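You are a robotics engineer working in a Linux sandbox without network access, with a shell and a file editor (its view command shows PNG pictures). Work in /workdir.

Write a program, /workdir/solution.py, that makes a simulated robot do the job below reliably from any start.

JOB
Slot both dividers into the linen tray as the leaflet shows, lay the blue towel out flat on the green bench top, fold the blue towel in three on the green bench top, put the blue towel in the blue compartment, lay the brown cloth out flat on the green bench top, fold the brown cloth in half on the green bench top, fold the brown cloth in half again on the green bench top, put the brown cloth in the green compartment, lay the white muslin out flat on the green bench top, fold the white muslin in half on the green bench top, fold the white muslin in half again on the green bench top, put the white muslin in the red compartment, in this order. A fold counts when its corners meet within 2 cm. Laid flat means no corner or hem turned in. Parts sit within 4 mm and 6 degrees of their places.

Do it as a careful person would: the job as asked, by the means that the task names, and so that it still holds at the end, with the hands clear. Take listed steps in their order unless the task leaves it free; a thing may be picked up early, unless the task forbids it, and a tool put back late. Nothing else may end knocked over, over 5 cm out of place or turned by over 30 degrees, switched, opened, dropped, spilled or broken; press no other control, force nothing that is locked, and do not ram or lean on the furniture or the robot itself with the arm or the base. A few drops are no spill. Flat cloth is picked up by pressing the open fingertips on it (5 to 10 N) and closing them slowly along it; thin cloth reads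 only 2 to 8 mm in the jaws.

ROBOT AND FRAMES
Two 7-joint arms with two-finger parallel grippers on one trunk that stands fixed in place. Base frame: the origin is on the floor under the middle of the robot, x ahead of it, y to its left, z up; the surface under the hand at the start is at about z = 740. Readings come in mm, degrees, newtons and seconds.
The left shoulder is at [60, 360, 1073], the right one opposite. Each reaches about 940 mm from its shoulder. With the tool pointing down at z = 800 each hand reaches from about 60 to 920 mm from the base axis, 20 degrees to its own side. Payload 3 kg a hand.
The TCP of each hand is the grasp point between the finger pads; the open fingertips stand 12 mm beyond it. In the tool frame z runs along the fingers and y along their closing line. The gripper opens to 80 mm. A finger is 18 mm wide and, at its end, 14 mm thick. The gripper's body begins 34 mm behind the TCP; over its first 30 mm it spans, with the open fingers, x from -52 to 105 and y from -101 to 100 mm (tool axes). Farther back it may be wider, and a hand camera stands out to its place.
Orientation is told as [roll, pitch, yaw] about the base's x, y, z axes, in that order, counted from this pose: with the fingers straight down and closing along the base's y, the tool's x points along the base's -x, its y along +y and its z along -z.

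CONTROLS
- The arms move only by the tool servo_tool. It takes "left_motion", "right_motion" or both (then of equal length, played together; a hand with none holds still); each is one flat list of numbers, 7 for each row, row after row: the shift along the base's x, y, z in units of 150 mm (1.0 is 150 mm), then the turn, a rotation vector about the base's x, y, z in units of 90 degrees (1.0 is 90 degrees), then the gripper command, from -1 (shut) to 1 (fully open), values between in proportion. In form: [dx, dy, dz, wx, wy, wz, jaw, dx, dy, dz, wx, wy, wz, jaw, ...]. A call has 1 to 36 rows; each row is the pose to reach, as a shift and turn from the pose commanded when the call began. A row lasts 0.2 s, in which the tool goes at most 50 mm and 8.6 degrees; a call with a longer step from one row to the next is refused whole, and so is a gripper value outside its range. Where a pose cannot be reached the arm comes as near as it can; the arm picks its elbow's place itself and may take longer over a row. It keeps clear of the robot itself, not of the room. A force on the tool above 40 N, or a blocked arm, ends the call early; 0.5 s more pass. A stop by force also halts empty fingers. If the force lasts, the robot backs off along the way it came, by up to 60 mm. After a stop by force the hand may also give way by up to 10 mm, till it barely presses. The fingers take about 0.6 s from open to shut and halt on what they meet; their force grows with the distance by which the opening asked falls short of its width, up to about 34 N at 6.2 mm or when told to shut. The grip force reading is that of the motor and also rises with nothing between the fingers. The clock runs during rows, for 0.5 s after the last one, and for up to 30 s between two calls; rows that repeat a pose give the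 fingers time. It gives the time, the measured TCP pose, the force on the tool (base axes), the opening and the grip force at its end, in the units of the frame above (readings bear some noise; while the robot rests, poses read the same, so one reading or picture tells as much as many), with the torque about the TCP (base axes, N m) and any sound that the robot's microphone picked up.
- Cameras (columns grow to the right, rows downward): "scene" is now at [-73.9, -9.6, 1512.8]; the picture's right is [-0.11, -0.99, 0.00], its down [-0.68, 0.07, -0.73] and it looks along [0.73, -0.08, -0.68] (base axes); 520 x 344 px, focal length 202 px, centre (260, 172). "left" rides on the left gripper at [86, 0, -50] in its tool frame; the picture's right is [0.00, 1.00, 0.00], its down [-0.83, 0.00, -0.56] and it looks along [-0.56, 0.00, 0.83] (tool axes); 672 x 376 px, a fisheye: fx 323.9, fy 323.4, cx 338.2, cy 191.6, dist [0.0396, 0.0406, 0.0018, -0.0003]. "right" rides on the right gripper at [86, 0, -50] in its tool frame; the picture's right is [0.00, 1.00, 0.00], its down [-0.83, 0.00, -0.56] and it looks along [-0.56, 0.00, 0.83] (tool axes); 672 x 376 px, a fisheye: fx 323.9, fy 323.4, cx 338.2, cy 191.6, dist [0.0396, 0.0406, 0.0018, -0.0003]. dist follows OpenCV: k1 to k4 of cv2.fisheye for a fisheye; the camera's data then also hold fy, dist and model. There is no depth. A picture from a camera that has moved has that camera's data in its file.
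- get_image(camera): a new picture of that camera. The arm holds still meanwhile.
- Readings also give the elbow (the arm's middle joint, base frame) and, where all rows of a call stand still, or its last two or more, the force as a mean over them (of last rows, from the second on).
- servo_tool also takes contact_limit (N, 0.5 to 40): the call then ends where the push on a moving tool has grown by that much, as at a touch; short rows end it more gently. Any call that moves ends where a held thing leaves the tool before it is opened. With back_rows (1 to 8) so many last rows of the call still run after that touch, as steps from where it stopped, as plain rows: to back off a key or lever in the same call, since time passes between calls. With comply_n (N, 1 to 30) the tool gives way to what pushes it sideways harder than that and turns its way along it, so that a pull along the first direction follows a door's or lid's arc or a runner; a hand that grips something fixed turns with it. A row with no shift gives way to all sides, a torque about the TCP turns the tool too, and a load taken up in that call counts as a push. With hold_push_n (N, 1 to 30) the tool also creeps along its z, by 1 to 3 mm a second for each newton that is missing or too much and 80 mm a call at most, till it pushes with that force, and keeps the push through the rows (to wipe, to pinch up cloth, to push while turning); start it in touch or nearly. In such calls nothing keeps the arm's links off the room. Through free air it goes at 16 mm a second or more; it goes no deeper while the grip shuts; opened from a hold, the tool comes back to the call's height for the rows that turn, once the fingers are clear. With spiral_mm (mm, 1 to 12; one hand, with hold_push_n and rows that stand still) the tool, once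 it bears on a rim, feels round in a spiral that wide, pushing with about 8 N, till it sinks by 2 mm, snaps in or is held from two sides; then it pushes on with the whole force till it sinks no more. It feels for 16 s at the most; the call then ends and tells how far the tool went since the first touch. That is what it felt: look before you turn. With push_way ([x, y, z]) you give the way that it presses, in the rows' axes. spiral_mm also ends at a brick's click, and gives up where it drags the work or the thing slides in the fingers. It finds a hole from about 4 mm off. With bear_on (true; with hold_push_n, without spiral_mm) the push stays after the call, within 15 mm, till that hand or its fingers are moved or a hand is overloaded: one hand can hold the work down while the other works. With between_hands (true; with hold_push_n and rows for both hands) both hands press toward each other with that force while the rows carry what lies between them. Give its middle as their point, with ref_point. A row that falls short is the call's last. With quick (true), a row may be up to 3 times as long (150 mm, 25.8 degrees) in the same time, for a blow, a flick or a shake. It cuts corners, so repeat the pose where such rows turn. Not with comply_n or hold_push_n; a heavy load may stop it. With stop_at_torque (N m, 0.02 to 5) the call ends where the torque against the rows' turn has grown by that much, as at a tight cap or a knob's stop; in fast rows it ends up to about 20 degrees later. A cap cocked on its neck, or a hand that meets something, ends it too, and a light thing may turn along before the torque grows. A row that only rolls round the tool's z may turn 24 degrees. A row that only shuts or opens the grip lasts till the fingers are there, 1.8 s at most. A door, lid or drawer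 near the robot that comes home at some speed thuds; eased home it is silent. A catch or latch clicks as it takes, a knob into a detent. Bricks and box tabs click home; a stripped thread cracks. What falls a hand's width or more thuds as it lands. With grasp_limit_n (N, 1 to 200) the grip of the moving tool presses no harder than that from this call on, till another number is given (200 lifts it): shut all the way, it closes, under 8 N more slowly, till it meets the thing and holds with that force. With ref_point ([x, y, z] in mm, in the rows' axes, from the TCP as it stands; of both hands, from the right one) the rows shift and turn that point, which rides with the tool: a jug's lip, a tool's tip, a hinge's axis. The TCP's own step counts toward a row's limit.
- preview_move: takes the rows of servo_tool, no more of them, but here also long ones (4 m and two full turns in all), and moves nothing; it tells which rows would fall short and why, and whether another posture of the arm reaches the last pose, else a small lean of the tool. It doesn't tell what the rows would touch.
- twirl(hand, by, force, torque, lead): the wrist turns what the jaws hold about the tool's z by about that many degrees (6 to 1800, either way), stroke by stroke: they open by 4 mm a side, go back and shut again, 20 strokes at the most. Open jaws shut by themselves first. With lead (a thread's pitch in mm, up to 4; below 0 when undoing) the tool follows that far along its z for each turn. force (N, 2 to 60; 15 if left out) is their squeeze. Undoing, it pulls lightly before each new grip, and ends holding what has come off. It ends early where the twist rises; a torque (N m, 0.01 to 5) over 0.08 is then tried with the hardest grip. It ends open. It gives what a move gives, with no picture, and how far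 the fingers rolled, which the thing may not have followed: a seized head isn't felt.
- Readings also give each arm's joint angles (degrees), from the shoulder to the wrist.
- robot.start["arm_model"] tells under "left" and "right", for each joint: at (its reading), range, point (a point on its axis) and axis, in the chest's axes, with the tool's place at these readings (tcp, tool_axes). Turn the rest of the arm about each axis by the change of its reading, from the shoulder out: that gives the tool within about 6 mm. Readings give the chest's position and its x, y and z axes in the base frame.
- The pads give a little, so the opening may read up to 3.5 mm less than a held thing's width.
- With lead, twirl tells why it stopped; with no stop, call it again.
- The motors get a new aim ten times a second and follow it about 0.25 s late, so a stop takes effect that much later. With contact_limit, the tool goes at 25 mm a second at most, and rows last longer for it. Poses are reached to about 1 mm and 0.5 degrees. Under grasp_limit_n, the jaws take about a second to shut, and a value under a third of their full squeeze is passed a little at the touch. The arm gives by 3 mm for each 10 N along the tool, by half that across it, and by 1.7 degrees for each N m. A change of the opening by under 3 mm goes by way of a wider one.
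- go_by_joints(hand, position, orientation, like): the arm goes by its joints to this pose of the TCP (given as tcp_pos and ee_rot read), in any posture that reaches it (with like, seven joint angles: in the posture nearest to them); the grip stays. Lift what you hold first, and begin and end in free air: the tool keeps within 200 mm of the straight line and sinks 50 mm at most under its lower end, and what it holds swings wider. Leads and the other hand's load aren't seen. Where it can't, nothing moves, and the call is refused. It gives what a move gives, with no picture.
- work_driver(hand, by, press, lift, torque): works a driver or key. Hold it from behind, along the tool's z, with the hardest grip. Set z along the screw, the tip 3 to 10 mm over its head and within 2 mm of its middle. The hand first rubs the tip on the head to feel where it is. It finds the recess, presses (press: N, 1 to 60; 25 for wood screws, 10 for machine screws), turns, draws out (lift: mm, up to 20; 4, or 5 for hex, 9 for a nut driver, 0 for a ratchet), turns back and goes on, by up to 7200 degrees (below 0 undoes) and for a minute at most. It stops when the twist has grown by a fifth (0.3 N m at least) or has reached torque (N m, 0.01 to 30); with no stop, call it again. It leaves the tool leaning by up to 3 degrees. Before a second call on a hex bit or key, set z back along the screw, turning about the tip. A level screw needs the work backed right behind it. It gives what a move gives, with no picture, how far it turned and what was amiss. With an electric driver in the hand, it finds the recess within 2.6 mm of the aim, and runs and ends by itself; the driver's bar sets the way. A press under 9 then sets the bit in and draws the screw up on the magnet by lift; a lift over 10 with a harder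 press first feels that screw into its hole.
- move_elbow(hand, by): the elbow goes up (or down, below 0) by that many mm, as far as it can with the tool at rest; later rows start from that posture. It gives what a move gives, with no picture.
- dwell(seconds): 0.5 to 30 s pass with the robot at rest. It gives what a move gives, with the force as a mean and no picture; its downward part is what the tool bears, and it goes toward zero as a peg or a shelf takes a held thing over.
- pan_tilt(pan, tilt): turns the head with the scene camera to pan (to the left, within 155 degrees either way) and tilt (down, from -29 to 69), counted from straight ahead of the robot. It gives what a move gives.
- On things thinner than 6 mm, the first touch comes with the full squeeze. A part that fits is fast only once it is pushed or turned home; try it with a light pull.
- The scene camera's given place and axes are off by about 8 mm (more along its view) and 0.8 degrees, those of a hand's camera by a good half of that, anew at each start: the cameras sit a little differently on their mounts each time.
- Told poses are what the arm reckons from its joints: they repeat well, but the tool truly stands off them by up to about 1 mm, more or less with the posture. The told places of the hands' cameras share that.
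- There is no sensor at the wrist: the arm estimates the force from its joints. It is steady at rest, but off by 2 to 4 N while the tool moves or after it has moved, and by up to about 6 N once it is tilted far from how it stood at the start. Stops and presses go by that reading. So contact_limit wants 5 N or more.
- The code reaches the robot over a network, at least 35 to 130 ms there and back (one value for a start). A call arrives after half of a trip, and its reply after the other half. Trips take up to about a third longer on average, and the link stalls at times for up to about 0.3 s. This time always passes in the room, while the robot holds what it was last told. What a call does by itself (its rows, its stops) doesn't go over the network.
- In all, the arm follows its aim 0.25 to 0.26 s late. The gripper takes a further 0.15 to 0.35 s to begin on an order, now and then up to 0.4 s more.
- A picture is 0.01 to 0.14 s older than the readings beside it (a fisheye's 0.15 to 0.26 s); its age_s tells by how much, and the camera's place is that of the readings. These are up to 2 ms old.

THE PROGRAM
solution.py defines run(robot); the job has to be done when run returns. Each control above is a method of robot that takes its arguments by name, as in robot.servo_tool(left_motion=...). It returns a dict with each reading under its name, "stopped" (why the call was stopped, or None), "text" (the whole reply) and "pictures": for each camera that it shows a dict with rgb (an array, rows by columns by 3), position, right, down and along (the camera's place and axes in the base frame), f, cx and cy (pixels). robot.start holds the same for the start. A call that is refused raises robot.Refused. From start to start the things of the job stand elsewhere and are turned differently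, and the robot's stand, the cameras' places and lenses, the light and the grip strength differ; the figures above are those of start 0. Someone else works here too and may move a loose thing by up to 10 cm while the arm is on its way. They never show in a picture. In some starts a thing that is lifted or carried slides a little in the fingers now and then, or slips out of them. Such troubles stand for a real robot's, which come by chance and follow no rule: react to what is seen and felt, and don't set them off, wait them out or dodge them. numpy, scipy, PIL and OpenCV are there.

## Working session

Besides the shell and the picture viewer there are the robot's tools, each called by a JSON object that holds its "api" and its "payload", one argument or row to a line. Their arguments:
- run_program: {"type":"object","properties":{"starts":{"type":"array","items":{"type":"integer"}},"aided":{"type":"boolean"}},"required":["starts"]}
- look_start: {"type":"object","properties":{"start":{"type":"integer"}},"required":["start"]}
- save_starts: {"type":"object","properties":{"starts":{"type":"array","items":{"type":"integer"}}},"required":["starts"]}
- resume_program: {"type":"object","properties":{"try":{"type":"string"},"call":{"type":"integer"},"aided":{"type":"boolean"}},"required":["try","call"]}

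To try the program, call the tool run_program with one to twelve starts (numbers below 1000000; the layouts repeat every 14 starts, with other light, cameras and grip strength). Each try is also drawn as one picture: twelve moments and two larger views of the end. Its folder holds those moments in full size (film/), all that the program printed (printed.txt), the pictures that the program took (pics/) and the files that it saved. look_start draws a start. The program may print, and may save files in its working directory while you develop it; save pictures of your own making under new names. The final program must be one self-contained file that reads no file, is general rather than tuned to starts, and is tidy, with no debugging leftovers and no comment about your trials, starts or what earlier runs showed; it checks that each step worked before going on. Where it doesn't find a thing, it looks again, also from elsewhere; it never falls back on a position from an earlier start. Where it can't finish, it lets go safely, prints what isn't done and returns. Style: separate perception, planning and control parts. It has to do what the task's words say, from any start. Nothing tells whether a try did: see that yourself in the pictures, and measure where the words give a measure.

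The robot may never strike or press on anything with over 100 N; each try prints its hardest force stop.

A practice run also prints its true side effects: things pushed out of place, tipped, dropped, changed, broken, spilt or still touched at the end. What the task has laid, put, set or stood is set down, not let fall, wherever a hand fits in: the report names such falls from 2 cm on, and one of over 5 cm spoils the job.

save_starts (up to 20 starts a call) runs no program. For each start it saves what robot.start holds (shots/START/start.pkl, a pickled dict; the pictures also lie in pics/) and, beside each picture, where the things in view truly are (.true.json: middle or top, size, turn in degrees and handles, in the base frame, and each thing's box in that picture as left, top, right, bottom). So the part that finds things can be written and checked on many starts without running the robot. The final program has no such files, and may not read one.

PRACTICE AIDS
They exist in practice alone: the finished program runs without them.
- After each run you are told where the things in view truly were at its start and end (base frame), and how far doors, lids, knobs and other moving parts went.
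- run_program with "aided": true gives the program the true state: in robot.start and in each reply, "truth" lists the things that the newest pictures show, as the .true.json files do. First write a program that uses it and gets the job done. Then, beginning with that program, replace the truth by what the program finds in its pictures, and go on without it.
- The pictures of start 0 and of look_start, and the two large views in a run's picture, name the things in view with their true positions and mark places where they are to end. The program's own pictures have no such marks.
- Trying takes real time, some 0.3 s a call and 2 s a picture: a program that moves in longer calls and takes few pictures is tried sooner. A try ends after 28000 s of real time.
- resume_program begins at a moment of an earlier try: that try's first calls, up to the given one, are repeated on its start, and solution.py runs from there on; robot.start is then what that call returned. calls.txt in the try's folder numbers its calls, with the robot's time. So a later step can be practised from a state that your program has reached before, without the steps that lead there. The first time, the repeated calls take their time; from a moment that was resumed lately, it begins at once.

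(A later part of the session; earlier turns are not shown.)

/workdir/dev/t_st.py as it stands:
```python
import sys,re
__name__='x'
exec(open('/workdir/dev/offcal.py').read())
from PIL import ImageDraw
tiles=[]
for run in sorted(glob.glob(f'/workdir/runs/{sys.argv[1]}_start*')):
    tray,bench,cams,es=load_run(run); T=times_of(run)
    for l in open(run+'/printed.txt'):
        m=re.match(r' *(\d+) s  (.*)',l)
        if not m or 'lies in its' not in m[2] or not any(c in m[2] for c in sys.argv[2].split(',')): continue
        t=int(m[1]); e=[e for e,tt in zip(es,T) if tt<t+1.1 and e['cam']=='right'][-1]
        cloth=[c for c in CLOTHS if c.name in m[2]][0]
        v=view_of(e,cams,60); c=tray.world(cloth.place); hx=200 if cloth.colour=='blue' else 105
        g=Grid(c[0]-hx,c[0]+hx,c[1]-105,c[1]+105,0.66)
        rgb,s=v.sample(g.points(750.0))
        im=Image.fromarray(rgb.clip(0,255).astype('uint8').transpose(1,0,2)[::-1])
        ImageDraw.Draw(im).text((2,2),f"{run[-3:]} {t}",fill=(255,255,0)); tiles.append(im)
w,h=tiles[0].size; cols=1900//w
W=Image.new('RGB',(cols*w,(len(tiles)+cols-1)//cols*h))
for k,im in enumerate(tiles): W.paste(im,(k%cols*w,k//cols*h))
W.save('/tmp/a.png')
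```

```bash
cd /workdir; awk '/^\[459/{f=1} /^\[493/{f=0} f' runs/039_start117/log.txt | sed -E 's/l\[ *56[0-9.]+ +5[34][^g]*g0 //' | cut -c1-250; echo; awk '/^\[480/{f=1} /^\[514/{f=0} f' runs/039_start112/log.txt | grep -E "^\[" | cut -c1-250;  awk '/^\[850/{f=1} /^\[927/{f=0} f' runs/039_start115/log.txt | grep -E "^\[" | cut -c1-250
```

```text
[459   788s w 1443] LOOK brown area 0.25 [650.1 -26.1] yaw 0.2 [138.3 133.2 137.1 138.1] gaps [4.4 2.7 3.5 1.5] wavy 3 ([[715, -92, 744], [715, -92, 741], [716, -94, 742], [719, -95, 742]], 0.25, 761.0)
[459   788s w 1443] FOLDED 1.0 flaw -1.4 [277.  138.5] [138.3 133.2 137.1 138.1] [4.4 2.7 3.5 1.5] [3, 3, 2, 5, 3, 5]
   . 460  791.0 9 {'quick': True} l[ 683.3   99.1 1148.2][ 0. 16.  0.] F[-1.  2.  1.] w79.6 g0 r[ 801.9 -523.2  983.2][  0.  31. -90.] F[-0. -0.  0.] w80.0 g0 
[461   791s w 1447] support 68
[461   791s w 1447] tray Frame(origin=array([ 760.1, -577.5]), yaw=np.float64(0.36692639410088834)) {'centre': [760.0, -577.0, 760.0], 'yaw': -90.0, 'tilt': 0}
[461   791s w 1447] edge [ 58.7 191.9] turn -92.5 [-57.5  -8.9]
[461   791s w 1447] shove [-29.7  -8.9] -96 {'right': array([650., -26.])}
   . 462  794.8 11 {'quick': True} l[ 579.1  502.7 1129.2][ 0. 16.  0.] F[-1.  2.  1.] w79.6 g0 r[662.5 -67.  878.9][ 1. -3. 77.] F[ 0. -1. -1.] w75.9 g0 
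   . 463  796.9 4 {'quick': True} r[650.4 -26.2 817. ][-0.  0. 92.] F[-0.  1. -1.] w75.9 g0 
   . 464  798.0 3  r[649.5 -26.  762.9][-0.  0. 92.] F[ 1. -0. -0.] w75.9 g0 
   . 465  800.0 7 {'hold_push_n': 6.0, 'push_way': [0, 0, -1]} r[650.4 -25.9 755.7][ 0.  0. 92.] F[ 0. -0.  5.] w75.9 g0 
   . 466  805.6 25 {'hold_push_n': 6.0, 'push_way': [0, 0, -1]} r[621.3 -34.4 755. ][ 0. -0. -4.] F[1. 1. 6.] w75.6 g0 
   . 467  806.5 2  r[620.2 -35.2 810.6][ 0. -0. -4.] F[ 1.  0. -1.] w75.9 g0 
   . 468  809.0 9 {'quick': True} l[ 682.    99.4 1148.3][ 0. 16.  0.] F[-1.  3. -0.] w79.6 g0 r[ 719.1 -221.5 1148.6][-0. 16.  0.] F[-0.  0.  0.] w80.0 g0 
[470   809s w 1483] LOOK brown area 0.25 [620.6 -31.1] yaw -2.5 [138.9 138.3 139.4 137. ] gaps [4.3 4.4 3.  3.2] wavy 1 ([[549, -93, 744], [551, -94, 741], [548, -95, 742], [547, -97, 742]], 0.26, 759.0)
[470   809s w 1483] edge [28.9 19.1] turn 2.5 [-28.   -3.9]
[470   809s w 1483] shove [-28.   -3.9] 2 {'right': array([582., -30.])}
   . 471  811.9 9 {'quick': True} r[582.1 -30.3 816.6][ 0.  0. -3.] F[-0.  0. -1.] w75.9 g0 
   . 472  813.2 3  r[582.  -30.1 763.1][ 0.  0. -3.] F[0. 0. 0.] w75.9 g0 
   . 473  815.1 7 {'hold_push_n': 6.0, 'push_way': [0, 0, -1]} r[582.2 -29.7 756.1][ 0. -0. -3.] F[-1.  0.  5.] w75.9 g0 
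   . 474  816.5 4 {'hold_push_n': 6.0, 'push_way': [0, 0, -1]} r[554.9 -35.  755.2][ 0.  0. -1.] F[2. 0. 6.] w75.8 g0 
   . 475  817.5 2  r[553.5 -35.7 812.2][-0.  0. -1.] F[-0. -0. -2.] w75.9 g0 
   . 476  820.1 9 {'quick': True} l[ 682.3   98.9 1148.3][ 0. 16.  0.] F[-1. -0. -2.] w79.6 g0 r[ 718.9 -222.2 1147.9][-0. 16.  0.] F[-1.  0. -1.] w80.0 g0 
[478   820s w 1502] LOOK brown area 0.22 [602.4 -34. ] yaw -1.8 [140.  120.4 138.9 124.1] gaps [2.6 3.2 3.4 3.2] wavy 1 ([[523, -99, 744], [526, -99, 741], [524, -100, 742], [522, -102, 742]], 0.26, 754.0)
[478   820s w 1502] edge [ 2.1 -1.6] turn 1.8 [-4.2 -1.2]
   . 479  823.7 11 {'quick': True} r[518.9 -66.8 816.2][-55.   0.  90.] F[ 0.  0. -0.] w63.9 g0 
   . 480  825.5 6  r[530.6 -46.2 727. ][-55.   0.  90.] F[0. 1. 0.] w63.9 g0 
   . 481  826.5 2 {'grasp_limit_n': 10} r[531.  -47.4 726.6][-55.   0.  90.] F[1. 2. 3.] w55.0 g1 
   . 482  831.5 22  r[514.5 -46.3 752.1][-55.   0.  90.] F[1. 0. 0.] w3.4 g9 
   . 483  832.8 1 {'grasp_limit_n': 200} r[514.8 -46.4 752.2][-55.  -0.  90.] F[1. 1. 1.] w3.0 g44 
   . 484  833.5 1  r[514.7 -46.4 752.2][-55.  -0.  90.] F[1. 1. 1.] w3.0 g44 
[484   834s w 1533] clamp {'right': (3.0, 44.1, array([514.7, -46.4, 752.2]), array([0.9, 1. , 1.4]))}
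[484   834s w 1533] clamped
   . 485  836.2 10  r[591.4 -46.5 952.9][-5.  0. 90.] F[ 0.  0. -2.] w3.0 g44 
   . 486  841.8 25  r[ 949.4 -499.   951.6][-34.   0.  90.] F[-0. -0.  1.] w3.0 g44 
[486   842s w 1562] hanging
   . 487  845.1 14  r[ 821.8 -499.6  773.3][-5.  0. 90.] F[ 1.  0. -1.] w3.0 g44 
[487   845s w 1578] laid {'right': (3.0, 44.1, array([ 821.8, -499.6,  773.3]), array([ 0.8,  0. , -0.9]))}
   . 488  846.5 1  r[ 821.9 -499.6  773.2][-5.  0. 90.] F[ 0. -0. -1.] w60.4 g0 
   . 489  848.0 4  r[ 819.5 -499.4  843.5][-5.  0. 90.] F[-1. -1. -2.] w60.4 g0 
   . 490  851.0 12 {'quick': True} r[ 803.8 -520.2  974. ][  9.  27. -73.] F[-0.  1.  0.] w80.0 g0 
   . 491  852.2 3 {'quick': True} r[ 801.9 -523.2  983.8][ -0.  31. -90.] F[-2.  1. -2.] w80.0 g0 
[492   852s w 1592] support 66
[492   852s w 1592] tray Frame(origin=array([ 760.1, -577.9]), yaw=np.float64(0.32108337322242986)) {'centre': [760.0, -577.0, 760.0], 'yaw': -90.0, 'tilt': 0}
[492   852s w 1592] STOWED ([[782, -551, 749], [786, -497, 746], [782, -551, 747], [781, -555, 747]], 0.26, 772.0) [ 851.1 -485.9] [54, 4, 54, 5, 2, 58]
[492   852s w 1592] astray 0.0 {'red patch': 0, 'bench': 0} 1.0101004835199208
[492   852s w 1592] neat [138.1 143.1] 0.9806100883778428
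   . 493  854.9 9 {'quick': True} l[ 682.5   98.8 1147.7][-0. 16. -0.] F[-3.  2. -3.] w79.6 g0 r[ 719.4 -222.2 1147.9][-0. 16.  0.] F[-1. -1. -2.] w80.0 g0 
   . 496  856.9 6 {'quick': True} l[ 728.7  400.3 1149. ][-0. 16. -0.] F[-3.  2.  1.] w79.6 g0 r[ 621.8   26.8 1148. ][ 0. 16. -0.] F[ 0.  0. -1.] w80.0 g0 
[498   857s w 1601] LOOK white area 0.41 [716.  261.1] yaw 18.1 [173.  201.6 170.4 250.9] gaps [12.  23.6 67.6 24.7] wavy 67 ([[792, 309, 741], [724, 347, 749], [569, 298, 741], [780, 177, 741]], 0.42, 787.0)
[498   857s w 1601] tips [([780, 179], 99, 82, 3), ([784, 291], 132, 6, None), ([814, 322], 87, 32, None), ([743, 364], 129, 4, None), ([573, 298], 90, 87, 2)]
[498   857s w 1601] ACT 0.14 ('drag', 2)
   . 499  860.0 10 {'quick': True} l[595.3 287.8 816.2][ 0.  0. 22.] F[-2.  1.  1.] w43.6 g0 r[ 568.8 -540.6 1128.9][ 0. 16.  0.] F[-0. -0. -2.] w80.0 g0 
   . 500  861.4 3  l[595.1 287.2 757.8][ 0. -0. 21.] F[-2.  0.  1.] w43.6 g0 
   . 501  862.7 4 {'hold_push_n': 7.0, 'push_way': [0, 0, -1]} l[595.7 287.7 753.1][-0. -0. 21.] F[-2.  0.  5.] w43.6 g0 
   . 502  865.1 1  l[596.  287.4 753.3][-0. -0. 21.] F[0. 0. 5.] w1.9 g44 
[502   865s w 1611] pinch {'left': (1.9, array([596. , 287.4, 753.3]), 22, 0)}
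   . 503  869.7 20  l[ 699.6 -273.5 1121.1][-32. -28.   9.] F[-0. -4.  1.] w1.9 g44 
   . 504  874.4 20  l[700.   68.9 770.8][ 0.  0. -0.] F[-1.  0.  1.] w1.9 g43 
   . 505  875.6 1  l[699.8  68.7 770.4][ 0.  0. -0.] F[-1.  0.  0.] w39.9 g0 
   . 506  876.9 4  l[700.   83.1 840. ][ 0.  0. -0.] F[-1. -2.  1.] w39.9 g0 
   . 507  879.1 7 {'quick': True} l[ 682.8   99.7 1148.6][-0. 16. -0.] F[-1. -0. -1.] w80.0 g0 r[ 718.9 -222.4 1147.6][ 0. 16.  0.] F[-1.  0. -1.] w80.0 g0 
[509   879s w 1646] LOOK white area 0.42 [720.4 -44.4] yaw -36.0 [205.3 232.1 308.   82.4] gaps [ 3.  18.1 51.1 31.2] wavy 39 ([[745, -205, 741], [702, -112, 741], [688, 89, 742], [681, -79, 741]], 0.42, 768.0)
[509   879s w 1646] tips [([678, -163], 139, 34, None), ([759, -204], 77, 58, None), ([802, -89], 138, 29, None), ([732, 80], 129, 25, None), ([693, 91], 97, 65, 2), ([625, -72], 121, 56, None)]
[510   879s w 1646] ACT 0.47 ('pair', [2, None], -1.0)
   . 511  884.4 19 {'quick': True} l[704.2  71.7 817.3][  -0.   -0. -113.] F[-1.  0. -1.] w43.9 g0 r[644.8 -71.3 817.3][ 0.  0. 66.] F[ 1. -0. -1.] w43.9 g0 
   . 512  885.5 3  l[704.1  73.  757.2][  -0.   -0. -113.] F[-3. -1.  2.] w43.9 g0 r[644.5 -72.9 758.2][-0. -0. 67.] F[-1.  1. -2.] w43.9 g0 
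   . 513  886.9 4 {'hold_push_n': 7.0, 'push_way': [0, 0, -1]} l[704.4  72.8 753.3][   0.   -0. -113.] F[-4. -1.  4.] w43.8 g0 r[645.4 -71.9 754.1][-1. -0. 67.] F[-2. -2.  8.] w43.9 g0 
   . 514  888.6 1  l[704.2  71.7 754. ][   0.    0. -113.] F[-2. -4.  4.] w1.8 g42 r[645.3 -72.  754.4][-0. -0. 67.] F[ 1. -1.  7.] w1.9 g44 
[514   889s w 1660] pinch {'left': (1.8, array([704.2,  71.7, 754. ]), -113, 0), 'right': (1.9, array([645.3, -72. , 754.4]), 67, 0)}
   . 515  890.6 7  l[675.1  62.6 785.2][ -0.   0. -90.] F[1. 2. 1.] w1.8 g42 r[674.  -82.2 783.2][ 0. -0. 90.] F[ 0.  0. -2.] w1.9 g44 
   . 516  891.9 9 {'contact_limit': 6} l[675.   71.1 786.1][ -0.  -0. -90.] F[ 0. -3.  0.] w1.8 g43 r[673.2 -89.6 783.7][ 0. -0. 90.] F[-0.  2. -1.] w1.9 g44 STOP stopped in row 2 (right hand): the force on the tool changed by as much as was asked; t
[516   892s w 1669] taut 155 [1.8, 1.9] ([[744, -194, 741], [679, -100, 741], [665, 88, 779], [665, -86, 743]], 0.35, 798.0)
[516   892s w 1669] lay False -1.0 658
   . 517  895.5 15  l[ 905.9   14.6 1018.5][ 40. -14. -95.] F[ 1. -5.  1.] w1.8 g42 r[ 925.5 -147.3 1018.7][-32.  -7.  92.] F[-2.  1.  0.] w1.9 g44 
   . 518  899.4 16  l[658.1   7.6 770. ][-25.   0. -90.] F[-2.  1. -1.] w1.8 g43 r[ 657.9 -148.   770. ][25.  0. 90.] F[-1. -1. -3.] w1.9 g44 
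   . 519  900.6 1  l[657.7   7.5 770. ][-25.   0. -90.] F[-2.  1. -1.] w39.8 g0 r[ 658.  -148.3  770.1][25.  0. 90.] F[-1. -1. -3.] w40.0 g0 
   . 520  902.0 4  l[658.5   8.  839.6][-25.   0. -90.] F[-2.  2. -1.] w39.8 g0 r[ 657.8 -148.8  839.8][25.  0. 90.] F[-0.  1. -2.] w40.0 g0 
   . 521  904.7 11 {'quick': True} l[ 682.3   99.  1148.4][ 0. 16.  0.] F[-1.  0.  1.] w79.8 g0 r[ 718.7 -221.  1147.9][-0. 16. -0.] F[-0.  0. -2.] w80.0 g0 
[523   905s w 1701] LOOK white area 0.72 [728.  -92.7] yaw -11.4 [281.5 246.6 213.  226.2] gaps [25.2 12.5  7.9  1.1] wavy 14 ([[823, -219, 741], [825, -46, 741], [628, 50, 741], [601, -195, 741]], 0.72, 781.0)
[523   905s w 1701] tips [([849, -217], 85, 90, None), ([851, -17], 53, 59, None), ([630, 49], 119, 63, 2), ([603, -190], 74, 76, 3)]
[524   905s w 1701] ACT 0.67 ('pair', [2, 3], -1.0)
   . 525  908.0 11 {'quick': True} l[643.1  34.8 817.1][  -0.    0. -116.] F[-1.  1.  1.] w43.8 g0 r[ 631.3 -183.   817.3][-0.  0. 57.] F[-1.  0. -1.] w43.9 g0 
   . 526  909.1 3  l[643.3  33.8 757.7][  -0.    0. -116.] F[-1.  0. -0.] w43.8 g0 r[ 631.  -182.8  758.3][ 0.  0. 56.] F[ 1. -1. -1.] w43.9 g0 
   . 527  910.5 4 {'hold_push_n': 7.0, 'push_way': [0, 0, -1]} l[644.   34.2 753.4][   0.    0. -116.] F[-2. -1.  8.] w43.8 g0 r[ 631.  -182.3  753.4][-0.  0. 56.] F[ 0. -2.  7.] w43.9 g0 
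   . 528  912.4 1  l[643.8  34.  753.3][   0.    0. -116.] F[-1. -2.  9.] w1.9 g44 r[ 631.8 -182.2  753.4][-0. -0. 56.] F[-1. -1.  7.] w1.9 g44 
[528   912s w 1710] pinch {'left': (1.9, array([643.8,  34. , 753.3]), -116, 0), 'right': (1.9, array([ 631.8, -182.2,  753.4]), 57, 0)}
   . 529  914.4 7  l[637.   29.2 784.1][ -0.  -0. -90.] F[ 1.  0. -0.] w1.9 g44 r[ 635.8 -176.5  784.1][ 0.  0. 90.] F[ 0. -0. -1.] w1.9 g44 
   . 530  915.8 7 {'contact_limit': 6} l[637.2  39.3 784.9][ -0.  -0. -90.] F[ 0. -3. -1.] w1.9 g44 r[ 636.5 -186.3  785.4][ 0.  0. 90.] F[-1.  4. -2.] w1.9 g44 STOP stopped in row 2 (right hand): the force on the tool changed by as much as was asked
[530   916s w 1718] taut 220 [1.9, 1.9] ([[801, -216, 741], [797, -12, 748], [637, 47, 772], [638, -216, 771]], 0.67, 786.0)
[530   916s w 1718] lay True -1.0 642
   . 531  919.4 15  l[ 915.1   43.6 1018.6][ 40. -13. -95.] F[ 1. -5.  1.] w1.9 g44 r[ 924.9 -180.6 1018.6][-30.  -6.  92.] F[ 0.  1. -2.] w1.9 g44 
   . 532  923.3 16  l[643.   39.4 769.9][-25.   0. -90.] F[-2.  3.  1.] w1.9 g44 r[ 642.3 -180.6  769.9][25.  0. 90.] F[-2.  0. -2.] w1.9 g44 
   . 533  924.5 1  l[642.9  39.4 769.7][-25.   0. -90.] F[-2.  3.  0.] w40.0 g0 r[ 642.5 -180.3  770. ][25.  0. 90.] F[-2. -0. -3.] w39.9 g0 
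   . 534  925.8 4  l[643.   39.6 839.5][-25.   0. -90.] F[-2.  1. -3.] w40.0 g0 r[ 642.5 -179.7  839.7][25.  0. 90.] F[-1.  1. -2.] w39.9 g0 
   . 535  928.3 9 {'quick': True} l[ 682.3   99.3 1148.5][ 0. 16. -0.] F[-2.  0.  0.] w80.0 g0 r[ 719.1 -221.8 1148.6][-0. 16. -0.] F[ 0. -1. -1.] w80.0 g0 
[537   928s w 1745] LOOK white area 0.80 [723.  -72.2] yaw -1.4 [270.8 227.4 273.8 227.4] gaps [ 8.6 11.6  3.  18.8] wavy 14 ([[808, -212, 741], [817, 17, 770], [610, 56, 741], [619, -205, 740]], 0.8, 770.0)
[537   928s w 1745] ACT iron -1 doubt 51
   . 538  931.0 9 {'quick': True} l[753.8  32.9 817.6][ -0.   0. -91.] F[-0.  0.  1.] w6.0 g0 r[ 750.6 -177.5  816.5][ 0.  0. 90.] F[-0.  0. -0.] w6.1 g0 
   . 539  932.1 3  l[753.7  32.7 757.6][ -0.   0. -91.] F[ 0.  0. -1.] w6.0 g0 r[ 751.1 -177.6  758.4][ 0.  0. 90.] F[ 1. -0.  0.] w6.1 g0 
   . 540  933.5 4 {'hold_push_n': 6.0, 'push_way': [0, 0, -1]} l[754.3  32.6 753.3][  0.   0. -91.] F[-2.  1.  6.] w6.1 g0 r[ 751.9 -176.7  753.3][ 0.  0. 90.] F[-1. -0.  6.] w6.1 g0 
   . 541  940.7 33 {'hold_push_n': 6.0, 'push_way': [0, 0, -1]} l[763.5  35.4 753.2][  0.   0. -89.] F[-2. -1.  9.] w6.1 g0 r[ 766.5 -174.   753.2][ 0. -0. 90.] F[-3. -1.  6.] w6.1 g0 
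   . 542  941.6 2  l[763.1  36.5 809.1][ -0.   0. -89.] F[-1. -1.  1.] w6.0 g0 r[ 765.4 -174.6  808.1][ 0.  0. 90.] F[ 0. -1. -2.] w6.1 g0 
   . 543  944.0 9 {'quick': True} l[ 682.5   99.3 1148.7][ 0. 16.  0.] F[-2.  0. -1.] w79.6 g0 r[ 719.6 -222.1 1148.6][-0. 16. -0.] F[-0.  0. -2.] w79.6 g0 
[545   944s w 1771] LOOK white area 0.88 [721.6 -70.9] yaw 0.8 [273.8 251.6 273.2 245.4] gaps [ 6.6  6.4  2.1 17.9] wavy 10 ([[821, -206, 741], [826, 21, 770], [596, 56, 742], [602, -212, 741]], 0.89, 770.0)
[545   944s w 1771] ACT iron -179 doubt 32
[545   944s w 1771] shove [-16.5   2. ] 95 {'left': array([794. ,  41.9]), 'right': array([ 648.9, -185.9])}
   . 546  947.1 11 {'quick': True} l[795.1  41.6 818.1][   5.    1. -122.] F[ 1.  0. -0.] w6.0 g0 r[ 648.2 -185.8  817.7][-2. -2. 58.] F[-0. -0. -1.] w6.9 g0 
   . 547  948.2 3  l[793.3  42.2 758.3][   5.    1. -122.] F[-0. -0.  2.] w6.0 g0 r[ 649.5 -186.3  758.1][-2. -2. 58.] F[ 0. -0. -0.] w6.9 g0 
   . 548  950.1 4 {'hold_push_n': 6.0, 'push_way': [0, 0, -1]} l[793.   42.4 754.7][   5.    1. -122.] F[-1. -1.  4.] w6.0 g0 r[ 650.2 -185.4  753.7][-2. -2. 58.] F[ 1. -1.  6.] w5.8 g0 
   . 549  955.7 25 {'hold_push_n': 6.0, 'push_way': [0, 0, -1]} l[585.8  -7.7 754.2][  0.  -5. -28.] F[ 2. -0.  5.] w5.8 g0 r[ 825.  -133.9  753.8][ -2.   2. 152.] F[-1. -1.  6.] w6.1 g1 
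   . 550  956.6 2  l[585.4  -8.4 811.8][  0.  -5. -28.] F[-0. -1.  1.] w6.0 g0 r[ 824.7 -133.8  809.4][ -2.   2. 152.] F[ 2. -1. -1.] w5.8 g0 
   . 551  959.8 13 {'quick': True} l[ 683.3   99.9 1148.8][ 0. 16.  0.] F[-2.  0.  1.] w80.0 g0 r[ 718.1 -221.5 1148.3][ 0. 16.  0.] F[ 0.  0. -2.] w80.0 g0 
[553   960s w 1801] LOOK white area 0.87 [706.5 -70.7] yaw 3.6 [236.3 279.3 243.2 278.4] gaps [20.5  7.3  4.1  2.7] wavy 13 ([[837, 32, 741], [607, 24, 769], [585, -201, 741], [851, -185, 741]], 0.87, 769.0)
[553   960s w 1801] shove [-3.1  1.1] 86 {'left': array([800.2,  27.5]), 'right': array([ 615.9, -169.8])}
   . 554  963.1 12 {'quick': True} l[799.1  27.  817.7][   7.    2. -133.] F[-1. -0.  1.] w5.2 g0 r[ 616.  -169.3  816.4][-0.  0. 47.] F[ 1. -0. -0.] w5.8 g0 
   . 555  964.4 3  l[801.1  27.2 759.4][   7.    2. -133.] F[ 0. -1.  1.] w5.2 g0 r[ 616.3 -169.4  758.4][ 0.  0. 47.] F[-0. -0. -2.] w5.8 g0 
   . 556  965.7 4 {'hold_push_n': 6.0, 'push_way': [0, 0, -1]} l[801.3  28.1 756. ][   7.    2. -133.] F[-1. -1.  5.] w5.2 g0 r[ 616.7 -169.4  753.4][ 0.  0. 47.] F[-2. -2.  8.] w5.8 g0 
   . 557  970.1 19 {'hold_push_n': 6.0, 'push_way': [0, 0, -1]} l[613.5  28.6 755.2][  3.  -7. -47.] F[ 1. -0.  6.] w5.1 g0 r[ 797.2 -169.6  753.1][ -0.   0. 133.] F[-2. -2.  6.] w5.8 g0 
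   . 558  971.2 2  l[611.7  28.3 813. ][  3.  -7. -47.] F[ 1. -2.  1.] w5.2 g0 r[ 796.4 -169.2  808.7][  0.   0. 133.] F[ 1.  1. -0.] w5.8 g0 
< truncated lines 121-431 >
...44.6  145.    19.4 -139.1]
[839  1446s w 2831] LOOK white area 0.77 [640.  -25.4] yaw 2.1 [273.4 217.5 270.5 217.4] gaps [ 3.3  4.2 16.9  7.6] wavy 12 ([[740, 115, 741], [725, -141, 741], [518, -164, 688], [511, 102, 684]], 0.81, 748.0)
[839  1446s w 2831] edge [-52.6 -52.5] turn -2.1 [55.6 -8.6]
[839  1446s w 2831] shove [55.6 -8.6] -2 {'right': array([720., -24.])}
[847  1457s w 2844] LOOK white area 0.93 [662.7 -32.3] yaw -0.2 [273.6 258.  272.  267.5] gaps [ 2.7  3.6 19.2  7.4] wavy 13 ([[790, 105, 741], [764, -151, 741], [516, -166, 735], [517, 101, 744]], 0.95, 752.0)
[847  1457s w 2844] edge [ -2.5 -12. ] turn 0.2 [10.3 -2.7]
[847  1457s w 2844] shove [10.3 -2.7] 0 {'right': array([766., -32.])}
[855  1467s w 2857] LOOK white area 0.95 [666.2 -32.7] yaw -0.4 [274.  264.4 270.1 274.9] gaps [ 3.2  3.6 17.9  7.7] wavy 13 ([[797, 102, 741], [770, -153, 741], [519, -165, 741], [526, 102, 743]], 0.95, 751.0)
[855  1467s w 2857] edge [ 4.8 -5.6] turn 0.4 [ 3.4 -2.3]
[861  1482s w 2877] clamp {'left': (2.1, 30.0, array([513.7,  88.3, 749.1]), array([0.9, 3.3, 2.9])), 'right': (1.8, 29.5, array([ 514.2, -150.9,  746.3]), array([ 1.4, -0.7, -0.4]))}
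[861  1482s w 2877] clamped
[862  1483s w 2881] SETBACK the left hand fell short
[864  1486s w 2888] joints left [  15.8    8.8   23.3  146.2 -124.9   43.9   62.8]
[864  1486s w 2888] joints right [ -49.9  -81.8  110.9  144.6  145.4   18.5 -139.5]
[867  1490s w 2894] LOOK white area 0.76 [639.5 -25.8] yaw 2.8 [271.4 222.1 269.9 211. ] gaps [ 2.1  3.7 19.3  8.1] wavy 14 ([[732, 116, 741], [725, -140, 741], [517, -165, 687], [511, 100, 680]], 0.8, 748.0)
[867  1490s w 2894] ACT iron 3 doubt 69
[875  1503s w 2916] LOOK white area 0.98 [701.3 -71.1] yaw 0.2 [278.3 275.8 268.6 275.9] gaps [ 4.   6.  15.7  4.4] wavy 9 ([[838, 65, 741], [816, -188, 741], [565, -206, 747], [565, 64, 742]], 0.97, 751.0)
[875  1503s w 2916] ACT stroke ([[838, 65, 741], [816, -188, 741], [565, -206, 747], [565, 64, 742]], 0.97, 751.0)
[898  1536s w 2950] LOOK white area 0.99 [707.4 -76.4] yaw 0.8 [276.5 277.8 275.1 274.3] gaps [ 4.1  4.7 21.5  4.5] wavy 13 ([[839, 64, 741], [820, -189, 742], [572, -213, 746], [570, 57, 741]], 0.97, 750.0)
[898  1536s w 2950] ACT iron 90 doubt 26
[898  1536s w 2950] shove [-1.7  6.2] -90 {'left': array([600.3,  29.6]), 'right': array([ 813.1, -181.9])}
[906  1552s w 2969] LOOK white area 0.99 [705.9 -70.9] yaw -0.2 [274.7 276.5 270.5 278.8] gaps [ 4.8 20.7  4.2  2.1] wavy 14 ([[845, -204, 741], [591, -181, 741], [569, 65, 746], [841, 67, 741]], 0.96, 749.0)
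[914  1566s w 2991] LOOK white area 0.99 [705.9 -71.5] yaw -0.6 [277.1 274.2 271.7 280.3] gaps [ 6.9 13.1  5.   2.9] wavy 5 ([[846, -204, 741], [577, -196, 741], [571, 66, 746], [843, 65, 741]], 0.98, 754.0)
[914  1566s w 2991] ACT stroke ([[846, -204, 741], [577, -196, 741], [571, 66, 746], [843, 65, 741]], 0.98, 754.0)
[937  1600s w 3029] LOOK white area 0.99 [707.4 -72.7] yaw -0.5 [278.8 277.  268.9 280.3] gaps [ 6.2 14.5  4.9  2. ] wavy 3 ([[846, -205, 741], [585, -194, 741], [571, 66, 745], [843, 64, 741]], 0.98, 749.0)
[937  1600s w 3029] ACT iron 90 doubt 17
[937  1600s w 3029] shove [-1.7  2. ] -90 {'left': array([600.4,  33.7]), 'right': array([ 813.1, -177.8])}
[945  1616s w 3053] LOOK white area 0.98 [705.1 -69.6] yaw 1.3 [272.9 276.  277.6 271.5] gaps [12.4  5.7  5.   4. ] wavy 2 ([[572, -209, 741], [584, 48, 741], [844, 69, 746], [847, -201, 741]], 0.98, 749.0)
[953  1630s w 3079] LOOK white area 0.99 [706.6 -69. ] yaw 0.0 [275.4 273.6 275.4 274.5] gaps [9.8 5.4 2.7 2.5] wavy 5 ([[572, -207, 741], [582, 64, 741], [849, 65, 745], [846, -202, 741]], 0.97, 750.0)
[953  1630s w 3079] ACT stroke ([[572, -207, 741], [582, 64, 741], [849, 65, 745], [846, -202, 741]], 0.97, 750.0)
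[976  1662s w 3115] LOOK white area 1.00 [709.4 -70. ] yaw 0.0 [277.4 277.4 277.4 275.5] gaps [8.4 6.4 2.4 3. ] wavy 3 ([[572, -207, 741], [579, 64, 741], [850, 65, 745], [847, -204, 741]], 0.97, 749.0)
[976  1662s w 3115] FLAT 0 ([[572, -207, 741], [579, 64, 741], [850, 65, 745], [847, -204, 741]], 0.97, 749.0)
[976  1662s w 3115] edge [46.8 40.8] turn -0.0 [-40.8  35. ]
[976  1662s w 3115] shove [-40.8  35. ] 0 {'right': array([600., -70.])}
[984  1673s w 3128] LOOK white area 1.00 [671.  -41.3] yaw -1.5 [276.3 273.1 279.2 280.6] gaps [16.6  5.5  3.9  4.3] wavy 6 ([[531, -174, 741], [557, 90, 741], [814, 92, 746], [805, -179, 741]], 0.99, 752.0)
[984  1673s w 3128] edge [14.8  1.5] turn 1.5 [-5.1  6.3]
[991  1691s w 3157] clamp {'left': (1.8, 29.8, array([512.5,  83.8, 745.4]), array([ 0.9,  2.7, -2.3])), 'right': (1.6, 29.7, array([ 514.2, -159.1,  749. ]), array([ 0.3, -0.2, -0.8]))}
[991  1691s w 3157] clamped
[992  1692s w 3159] SETBACK the left hand fell short
[994  1694s w 3162] joints left [  16.8    9.3   23.2  145.9 -124.4   44.9   63.2]
[994  1694s w 3162] joints right [ -50.9  -82.4  110.2  145.1  145.    21.1 -139.8]
[997  1698s w 3168] LOOK white area 0.78 [639.1 -29.2] yaw 2.8 [275.9 219.4 279.8 212.3] gaps [3.1 3.4 3.9 3.3] wavy 2 ([[521, -174, 692], [528, 92, 694], [742, 113, 746], [752, -160, 741]], 0.83, 749.0)
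[997  1698s w 3168] edge [-57.6 -50.5] turn -2.8 [57.2 -4.4]
[997  1698s w 3168] shove [57.2 -4.4] -3 {'right': array([718., -28.])}
[1005  1710s w 3182] LOOK white area 0.87 [651.4 -28.9] yaw -0.6 [272.5 234.7 278.  245.8] gaps [2.9 3.  2.6 5.1] wavy 2 ([[514, -161, 709], [527, 102, 720], [773, 107, 746], [767, -165, 741]], 0.91, 749.0)
[1005  1710s w 3182] edge [-24.2 -35.3] turn 0.6 [32.8 -6.3]
[1005  1710s w 3182] shove [32.8 -6.3] 1 {'right': array([742., -28.])}
[1013  1720s w 3196] LOOK white area 0.97 [664.8 -30.7] yaw -1.2 [275.3 260.3 279.  273.8] gaps [3.5 4.  2.6 5.9] wavy 2 ([[516, -163, 740], [526, 106, 740], [801, 103, 746], [792, -169, 741]], 1.0, 749.0)
[1013  1720s w 3196] edge [ 3.7 -9.7] turn 1.2 [ 6.  -4.4]
[1020  1734s w 3215] clamp {'left': (7.3, 28.4, array([512.8,  92.9, 745.3]), array([ 1. ,  2.3, -2.9])), 'right': (1.6, 30.2, array([ 514.5, -147.5,  747.6]), array([ 0.5, -0.1, -0.8]))}
[1020  1734s w 3215] clamped
[1021  1736s w 3218] SETBACK the left hand fell short
[1023  1739s w 3223] joints left [  19.     7.9   21.6  148.6 -125.9   47.1   66. ]
[1023  1739s w 3223] joints right [ -49.2  -81.9  111.2  144.3  145.8   17.2 -139. ]
[1026  1742s w 3229] LOOK white area 0.75 [634.5 -19.7] yaw 2.9 [277.4 211.  278.  202.4] gaps [3.1 4.1 4.5 4. ] wavy 2 ([[522, -165, 683], [531, 101, 680], [731, 122, 745], [743, -150, 741]], 0.8, 749.0)
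[1026  1742s w 3229] SETBACK it has come out of shape
[1027  1743s w 3229] joints left [ 13.7  40.3  14.1  46.2  -2.3 108.9  24.9]
[1027  1743s w 3229] joints right [-143.9  -55.1  109.9   41.    51.7  120.3   -4. ]
[1030  1744s w 3233] LOOK white area 0.75 [634.7 -19.6] yaw 2.9 [276.1 211.2 277.5 202.8] gaps [3.2 3.7 2.8 4. ] wavy 2 ([[522, -165, 683], [531, 101, 680], [731, 122, 745], [743, -150, 741]], 0.8, 749.0)
[1030  1744s w 3233] ACT iron 3 doubt 77
[1036  1757s w 3250] SETBACK stopped in row 3 (right hand): the arm was blocked; the commanded pose is now the measured one
[1038  1759s w 3251] joints left [ 13.2  58.   20.2  58.  -18.4  66.6 -58.4]
[1038  1759s w 3251] joints right [-126.5  -62.2  120.6   78.    54.7   69.5  -98. ]
[1041  1761s w 3256] LOOK white area 1.01 [703.3 -70.8] yaw 0.7 [276.4 272.  283.2 279.7] gaps [6.9 4.8 4.2 5.2] wavy 5 ([[568, -207, 741], [571, 62, 741], [844, 68, 744], [843, -204, 741]], 1.0, 748.0)
[1041  1761s w 3256] ACT stroke ([[568, -207, 741], [571, 62, 741], [844, 68, 744], [843, -204, 741]], 1.0, 748.0)
[1064  1795s w 3300] LOOK white area 1.01 [704.4 -71. ] yaw 0.8 [275.6 277.9 282.9 275.1] gaps [4.7 6.8 6.  5.9] wavy 3 ([[568, -208, 741], [570, 62, 741], [844, 67, 745], [844, -204, 741]], 1.0, 749.0)
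[1064  1795s w 3300] FLAT 0 ([[568, -208, 741], [570, 62, 741], [844, 67, 745], [844, -204, 741]], 1.0, 749.0)
[1064  1795s w 3300] edge [40.3 37.4] turn -0.8 [-35.8  36. ]
[1064  1795s w 3300] shove [-35.8  36. ] -1 {'left': array([706.,  40.])}
[1072  1806s w 3316] LOOK white area 1.00 [676.  -35.1] yaw 2.3 [277.2 276.1 279.6 274.9] gaps [3.  3.  3.9 4.7] wavy 3 ([[545, -178, 741], [537, 95, 741], [810, 107, 745], [819, -163, 741]], 0.99, 749.0)
[1072  1806s w 3316] edge [ 9.1 13. ] turn -2.3 [-7.9  0.1]
[1078  1821s w 3335] clamp {'left': (1.8, 30.1, array([512.6,  81.8, 745.9]), array([ 1.6,  2. , -1.8])), 'right': (1.8, 30.1, array([ 515.5, -163.7,  750.5]), array([ 2.9,  0. , 10.6]))}
[1078  1821s w 3335] clamped
[1079  1822s w 3337] SETBACK the left hand fell short
[1081  1825s w 3341] joints left [  23.6    9.8   14.9  143.6 -123.7   41.    61.8]
[1081  1825s w 3341] joints right [ -52.1  -82.3  109.6  145.2  144.2   22.7 -140. ]
[1084  1829s w 3347] LOOK white area 0.82 [644.9 -32.1] yaw 2.7 [274.8 229.9 279.7 224.8] gaps [3.6 3.6 4.1 4.4] wavy 2 ([[516, -176, 701], [525, 89, 701], [753, 110, 745], [762, -164, 741]], 0.87, 748.0)
[1084  1829s w 3347] edge [-45.1 -40.1] turn -2.7 [45.7 -1.8]
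[1084  1829s w 3347] shove [45.7 -1.8] -3 {'right': array([730., -30.])}
[1092  1840s w 3359] LOOK white area 0.98 [667.2 -34.6] yaw 0.4 [274.4 268.8 278.1 274.7] gaps [3.5 3.6 3.4 4.9] wavy 2 ([[522, -171, 741], [527, 98, 740], [802, 102, 745], [798, -171, 741]], 0.99, 749.0)
[1092  1840s w 3359] edge [ 4.7 -1.2] turn -0.4 [ 1.2 -0.4]
[1098  1853s w 3375] clamp {'left': (8.4, 20.9, array([513.6,  85.3, 745.6]), array([ 0.8,  1.8, -1.4])), 'right': (1.6, 30.1, array([ 514.2, -155. ,  745.4]), array([1. , 0.3, 0.1]))}
[1098  1853s w 3375] clamped
[1099  1855s w 3377] SETBACK the left hand fell short
[1101  1857s w 3381] joints left [  27.8    8.8   11.8  145.6 -124.7   42.9   64.4]
[1101  1857s w 3381] joints right [ -50.3  -82.6  110.4  145.1  144.9   20.6 -138.9]
[1104  1861s w 3387] LOOK white area 0.79 [640.5 -27.7] yaw 2.3 [274.2 220.2 278.6 216.8] gaps [2.8 4.  3.7 5. ] wavy 2 ([[524, -170, 686], [527, 96, 692], [744, 112, 745], [750, -161, 741]], 0.82, 749.0)
[1104  1861s w 3387] edge [-53.2 -49.9] turn -2.3 [54.6 -6.1]
[1104  1861s w 3387] shove [54.6 -6.1] -2 {'right': array([720., -28.])}
[1112  1872s w 3398] LOOK white area 0.79 [640.7 -30.5] yaw 2.2 [273.4 220.2 279.5 217.6] gaps [2.5 2.8 4.8 4. ] wavy 2 ([[524, -170, 686], [527, 96, 692], [744, 112, 745], [750, -161, 741]], 0.82, 749.0)
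[1112  1872s w 3398] edge [-52.4 -49.8] turn -2.2 [54.2 -3.4]
[1112  1872s w 3398] shove [54.2 -3.4] -2 {'right': array([722., -30.])}
[1120  1883s w 3409] LOOK white area 0.78 [640.1 -29.8] yaw 1.8 [272.4 217.7 277.3 217.5] gaps [2.8 3.9 3.7 4.4] wavy 2 ([[524, -169, 686], [529, 97, 693], [745, 111, 745], [750, -161, 741]], 0.82, 749.0)
[1120  1883s w 3409] edge [-52.5 -52.3] turn -1.8 [55.5 -4.4]
[1120  1883s w 3409] shove [55.5 -4.4] -2 {'right': array([720., -30.])}
[1128  1894s w 3422] LOOK white area 0.91 [657.4 -28.8] yaw -0.7 [272.3 246.5 277.8 258.1] gaps [2.9 2.8 4.3 5.2] wavy 2 ([[513, -162, 717], [523, 103, 727], [784, 106, 745], [776, -166, 741]], 0.98, 749.0)
[1128  1894s w 3422] edge [-12.  -23.6] turn 0.7 [20.8 -6.4]
[1128  1894s w 3422] shove [20.8 -6.4] 1 {'right': array([754., -30.])}
[1133  1902s w 3430] TIMEUP
[1133  1902s w 3430] END
[850  1489s w 2970] LOOK white area 0.51 [651.  -24.8] yaw 1.3 [282.1 139.5 275.7 139.3] gaps [4.5 7.3 0.8 4.6] wavy 6 ([[718, 113, 741], [716, 111, 744], [724, -160, 751], [719, -157, 741]], 0.5, 754.0)
[850  1489s w 2970] FOLDED 1.0 flaw -3.1 [277. 277.] [282.1 139.5 275.7 139.3] [4.5 7.3 0.8 4.6] [4, 12, 271, 270, 273, 268]
[850  1489s w 2970] edge [ 52.8 192.1] turn -90.0 [ 20.  -10.2]
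[850  1489s w 2970] shove [ 36.4 -10.2] -94 {'right': array([652., -26.])}
[858  1502s w 2991] LOOK white area 0.50 [688.3 -32.5] yaw -0.5 [136.4 272.1 140.5 281.3] gaps [8.1 1.9 5.6 3.4] wavy 4 ([[824, -101, 742], [821, -99, 744], [553, -106, 753], [557, -103, 741]], 0.51, 755.0)
[858  1502s w 2991] edge [16.9 26. ] turn 0.5 [-18.4  -2.5]
[858  1502s w 2991] shove [-18.4  -2.5] 0 {'right': array([580., -32.])}
[866  1513s w 3006] LOOK white area 0.51 [672.4 -33.6] yaw 0.9 [135.5 280.7 141.5 275.7] gaps [4.9 0.3 6.2 3.2] wavy 5 ([[811, -99, 742], [808, -97, 744], [536, -111, 752], [539, -107, 741]], 0.5, 753.0)
[866  1513s w 3006] edge [ 6.5 11.5] turn -0.9 [-6.  -1.4]
[873  1530s w 3032] clamp {'left': (2.2, 38.2, array([512.4,  17.7, 748.8]), array([-1.8, -0.2,  2.2])), 'right': (2.6, 38.2, array([512.6, -90.2, 750. ]), array([ 2.5, -1.2,  2. ]))}
[873  1530s w 3032] clamped
[877  1536s w 3052] back [720.5 -34. ] [[716.7, 24.0], [717.8, -110.0]] ([[710, -111, 741], [707, -109, 743], [586, -111, 828], [584, -102, 800]], 0.31, 829.0) 0.9450255567065667
[878  1538s w 3060] over {'left': (2.2, 38.6, array([687.8,  11. , 780.3]), array([-1.9, -1.1, -2.3])), 'right': (2.3, 38.0, array([687.5, -97.3, 779.5]), array([-0.4, -1.8,  0.4]))}
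[878  1538s w 3060] overT
[880  1542s w 3067] released
[893  1560s w 3093] LOOK white area 0.26 [670.3 -62.9] yaw 0.3 [139.7 141.2 145.7 140.5] gaps [3.7 1.9 4.9 3.8] wavy 2 ([[739, -129, 741], [739, -127, 742], [739, -135, 742], [709, -124, 757]], 0.27, 757.0)
[893  1560s w 3093] FOLDED 1.0 flaw -2.5 [277.  138.5] [139.7 141.2 145.7 140.5] [3.7 1.9 4.9 3.8] [2, 35, 8, 34, 6, 34]
[895  1563s w 3096] support 51
[895  1563s w 3096] tray Frame(origin=array([ 764.5, -575.5]), yaw=np.float64(0.3919639375907382)) {'centre': [762.0, -577.0, 760.0], 'yaw': -90.0, 'tilt': 0}
[895  1563s w 3096] edge [ 74.  215.2] turn -92.2 [-74.4  27.9]
[895  1563s w 3096] shove [-45.5  27.9] -96 {'right': array([670., -62.])}
[904  1580s w 3125] LOOK white area 0.26 [623.7 -33.1] yaw -3.6 [142.1 146.3 140.9 138.4] gaps [3.  5.  4.  1.5] wavy 4 ([[552, -97, 741], [554, -98, 742], [546, -96, 742], [560, -67, 758]], 0.26, 758.0)
[904  1580s w 3125] edge [31.3 16.9] turn 3.6 [-28.   -1.9]
[904  1580s w 3125] shove [-28.   -1.9] 4 {'right': array([582., -30.])}
[912  1590s w 3148] LOOK white area 0.25 [600.6 -34. ] yaw 0.0 [141.3 136.3 141.4 132.7] gaps [2.8 3.6 5.4 2.9] wavy 2 ([[528, -104, 741], [530, -104, 742], [522, -103, 742], [535, -73, 757]], 0.25, 757.0)
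[912  1590s w 3148] edge [2.  5.7] turn 0.0 [-7.8 -1. ]
[918  1610s w 3186] clamp {'right': (3.0, 38.1, array([514.4, -49.5, 751.1]), array([ 2.9, -0.7, 10.1]))}
[918  1610s w 3186] clamped
[920  1617s w 3217] hanging
[921  1620s w 3235] laid {'right': (2.9, 37.8, array([ 643.9, -499.2,  773.3]), array([-0.1, -0.7,  0.2]))}
[926  1628s w 3248] support 45
[926  1628s w 3248] tray Frame(origin=array([ 763.3, -576.6]), yaw=np.float64(0.2162209185832104)) {'centre': [762.0, -577.0, 760.0], 'yaw': -90.0, 'tilt': 0}
[926  1628s w 3248] STOWED ([[597, -546, 747], [600, -550, 748], [594, -548, 750], [608, -521, 767]], 0.26, 767.0) [ 671.5 -485.5] [5, 35, 7, 34, 5, 36]
[926  1628s w 3248] astray 0.00271083944792712 {'green patch': 0, 'bench': 52} 0.9821579845951335
[926  1628s w 3248] neat [136.7 139.3] 0.9889803818710946
```

```bash
cd /workdir; sed -n 1,40p dev/offcal.py; python3 dev/t_st.py 039 brown,white
```

```text
# rebuilds cal.pkl for clean runs, and lists the folds
import sys
exec(open('/workdir/dev/ds.py').read())
exec(open('/workdir/dev/final_036.py').read())
def files_of(run):
    return [f for f in sorted(glob.glob(f'{run}/pics/*.png'),key=lambda f:int(os.path.basename(f).split('_')[0])) if not os.path.basename(f).startswith('000')]
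def times_of(run): return [float(l.split()[1]) for l in open(f'{run}/calls.txt') if 'get_image' in l]
def make(run):
    if os.path.exists(run+'/cal.pkl'): return
    cams={h:Camera() for h in HANDS}
    views=[View(pic(f),cams[f[:-4].split('_')[-1]],80) for f in files_of(run)[:12]]
    for h,v in zip(HANDS,views): cams[h].learn_cast(v)
    tray,bench=spot_tray(views[1]),spot_bench(views[0])
    tray,bench,err=calibrate(views,list(cams.values()),tray,bench)
    print(run,tray,bench,err)
    pickle.dump((tray.__dict__,bench.__dict__,{h:c.__dict__ for h,c in cams.items()}),open(run+'/cal.pkl','wb'))
if __name__=='__main__':
    from multiprocessing import Pool
    Pool(4).map(make,sorted(glob.glob(f'/workdir/runs/{sys.argv[1]}_start*')))
```

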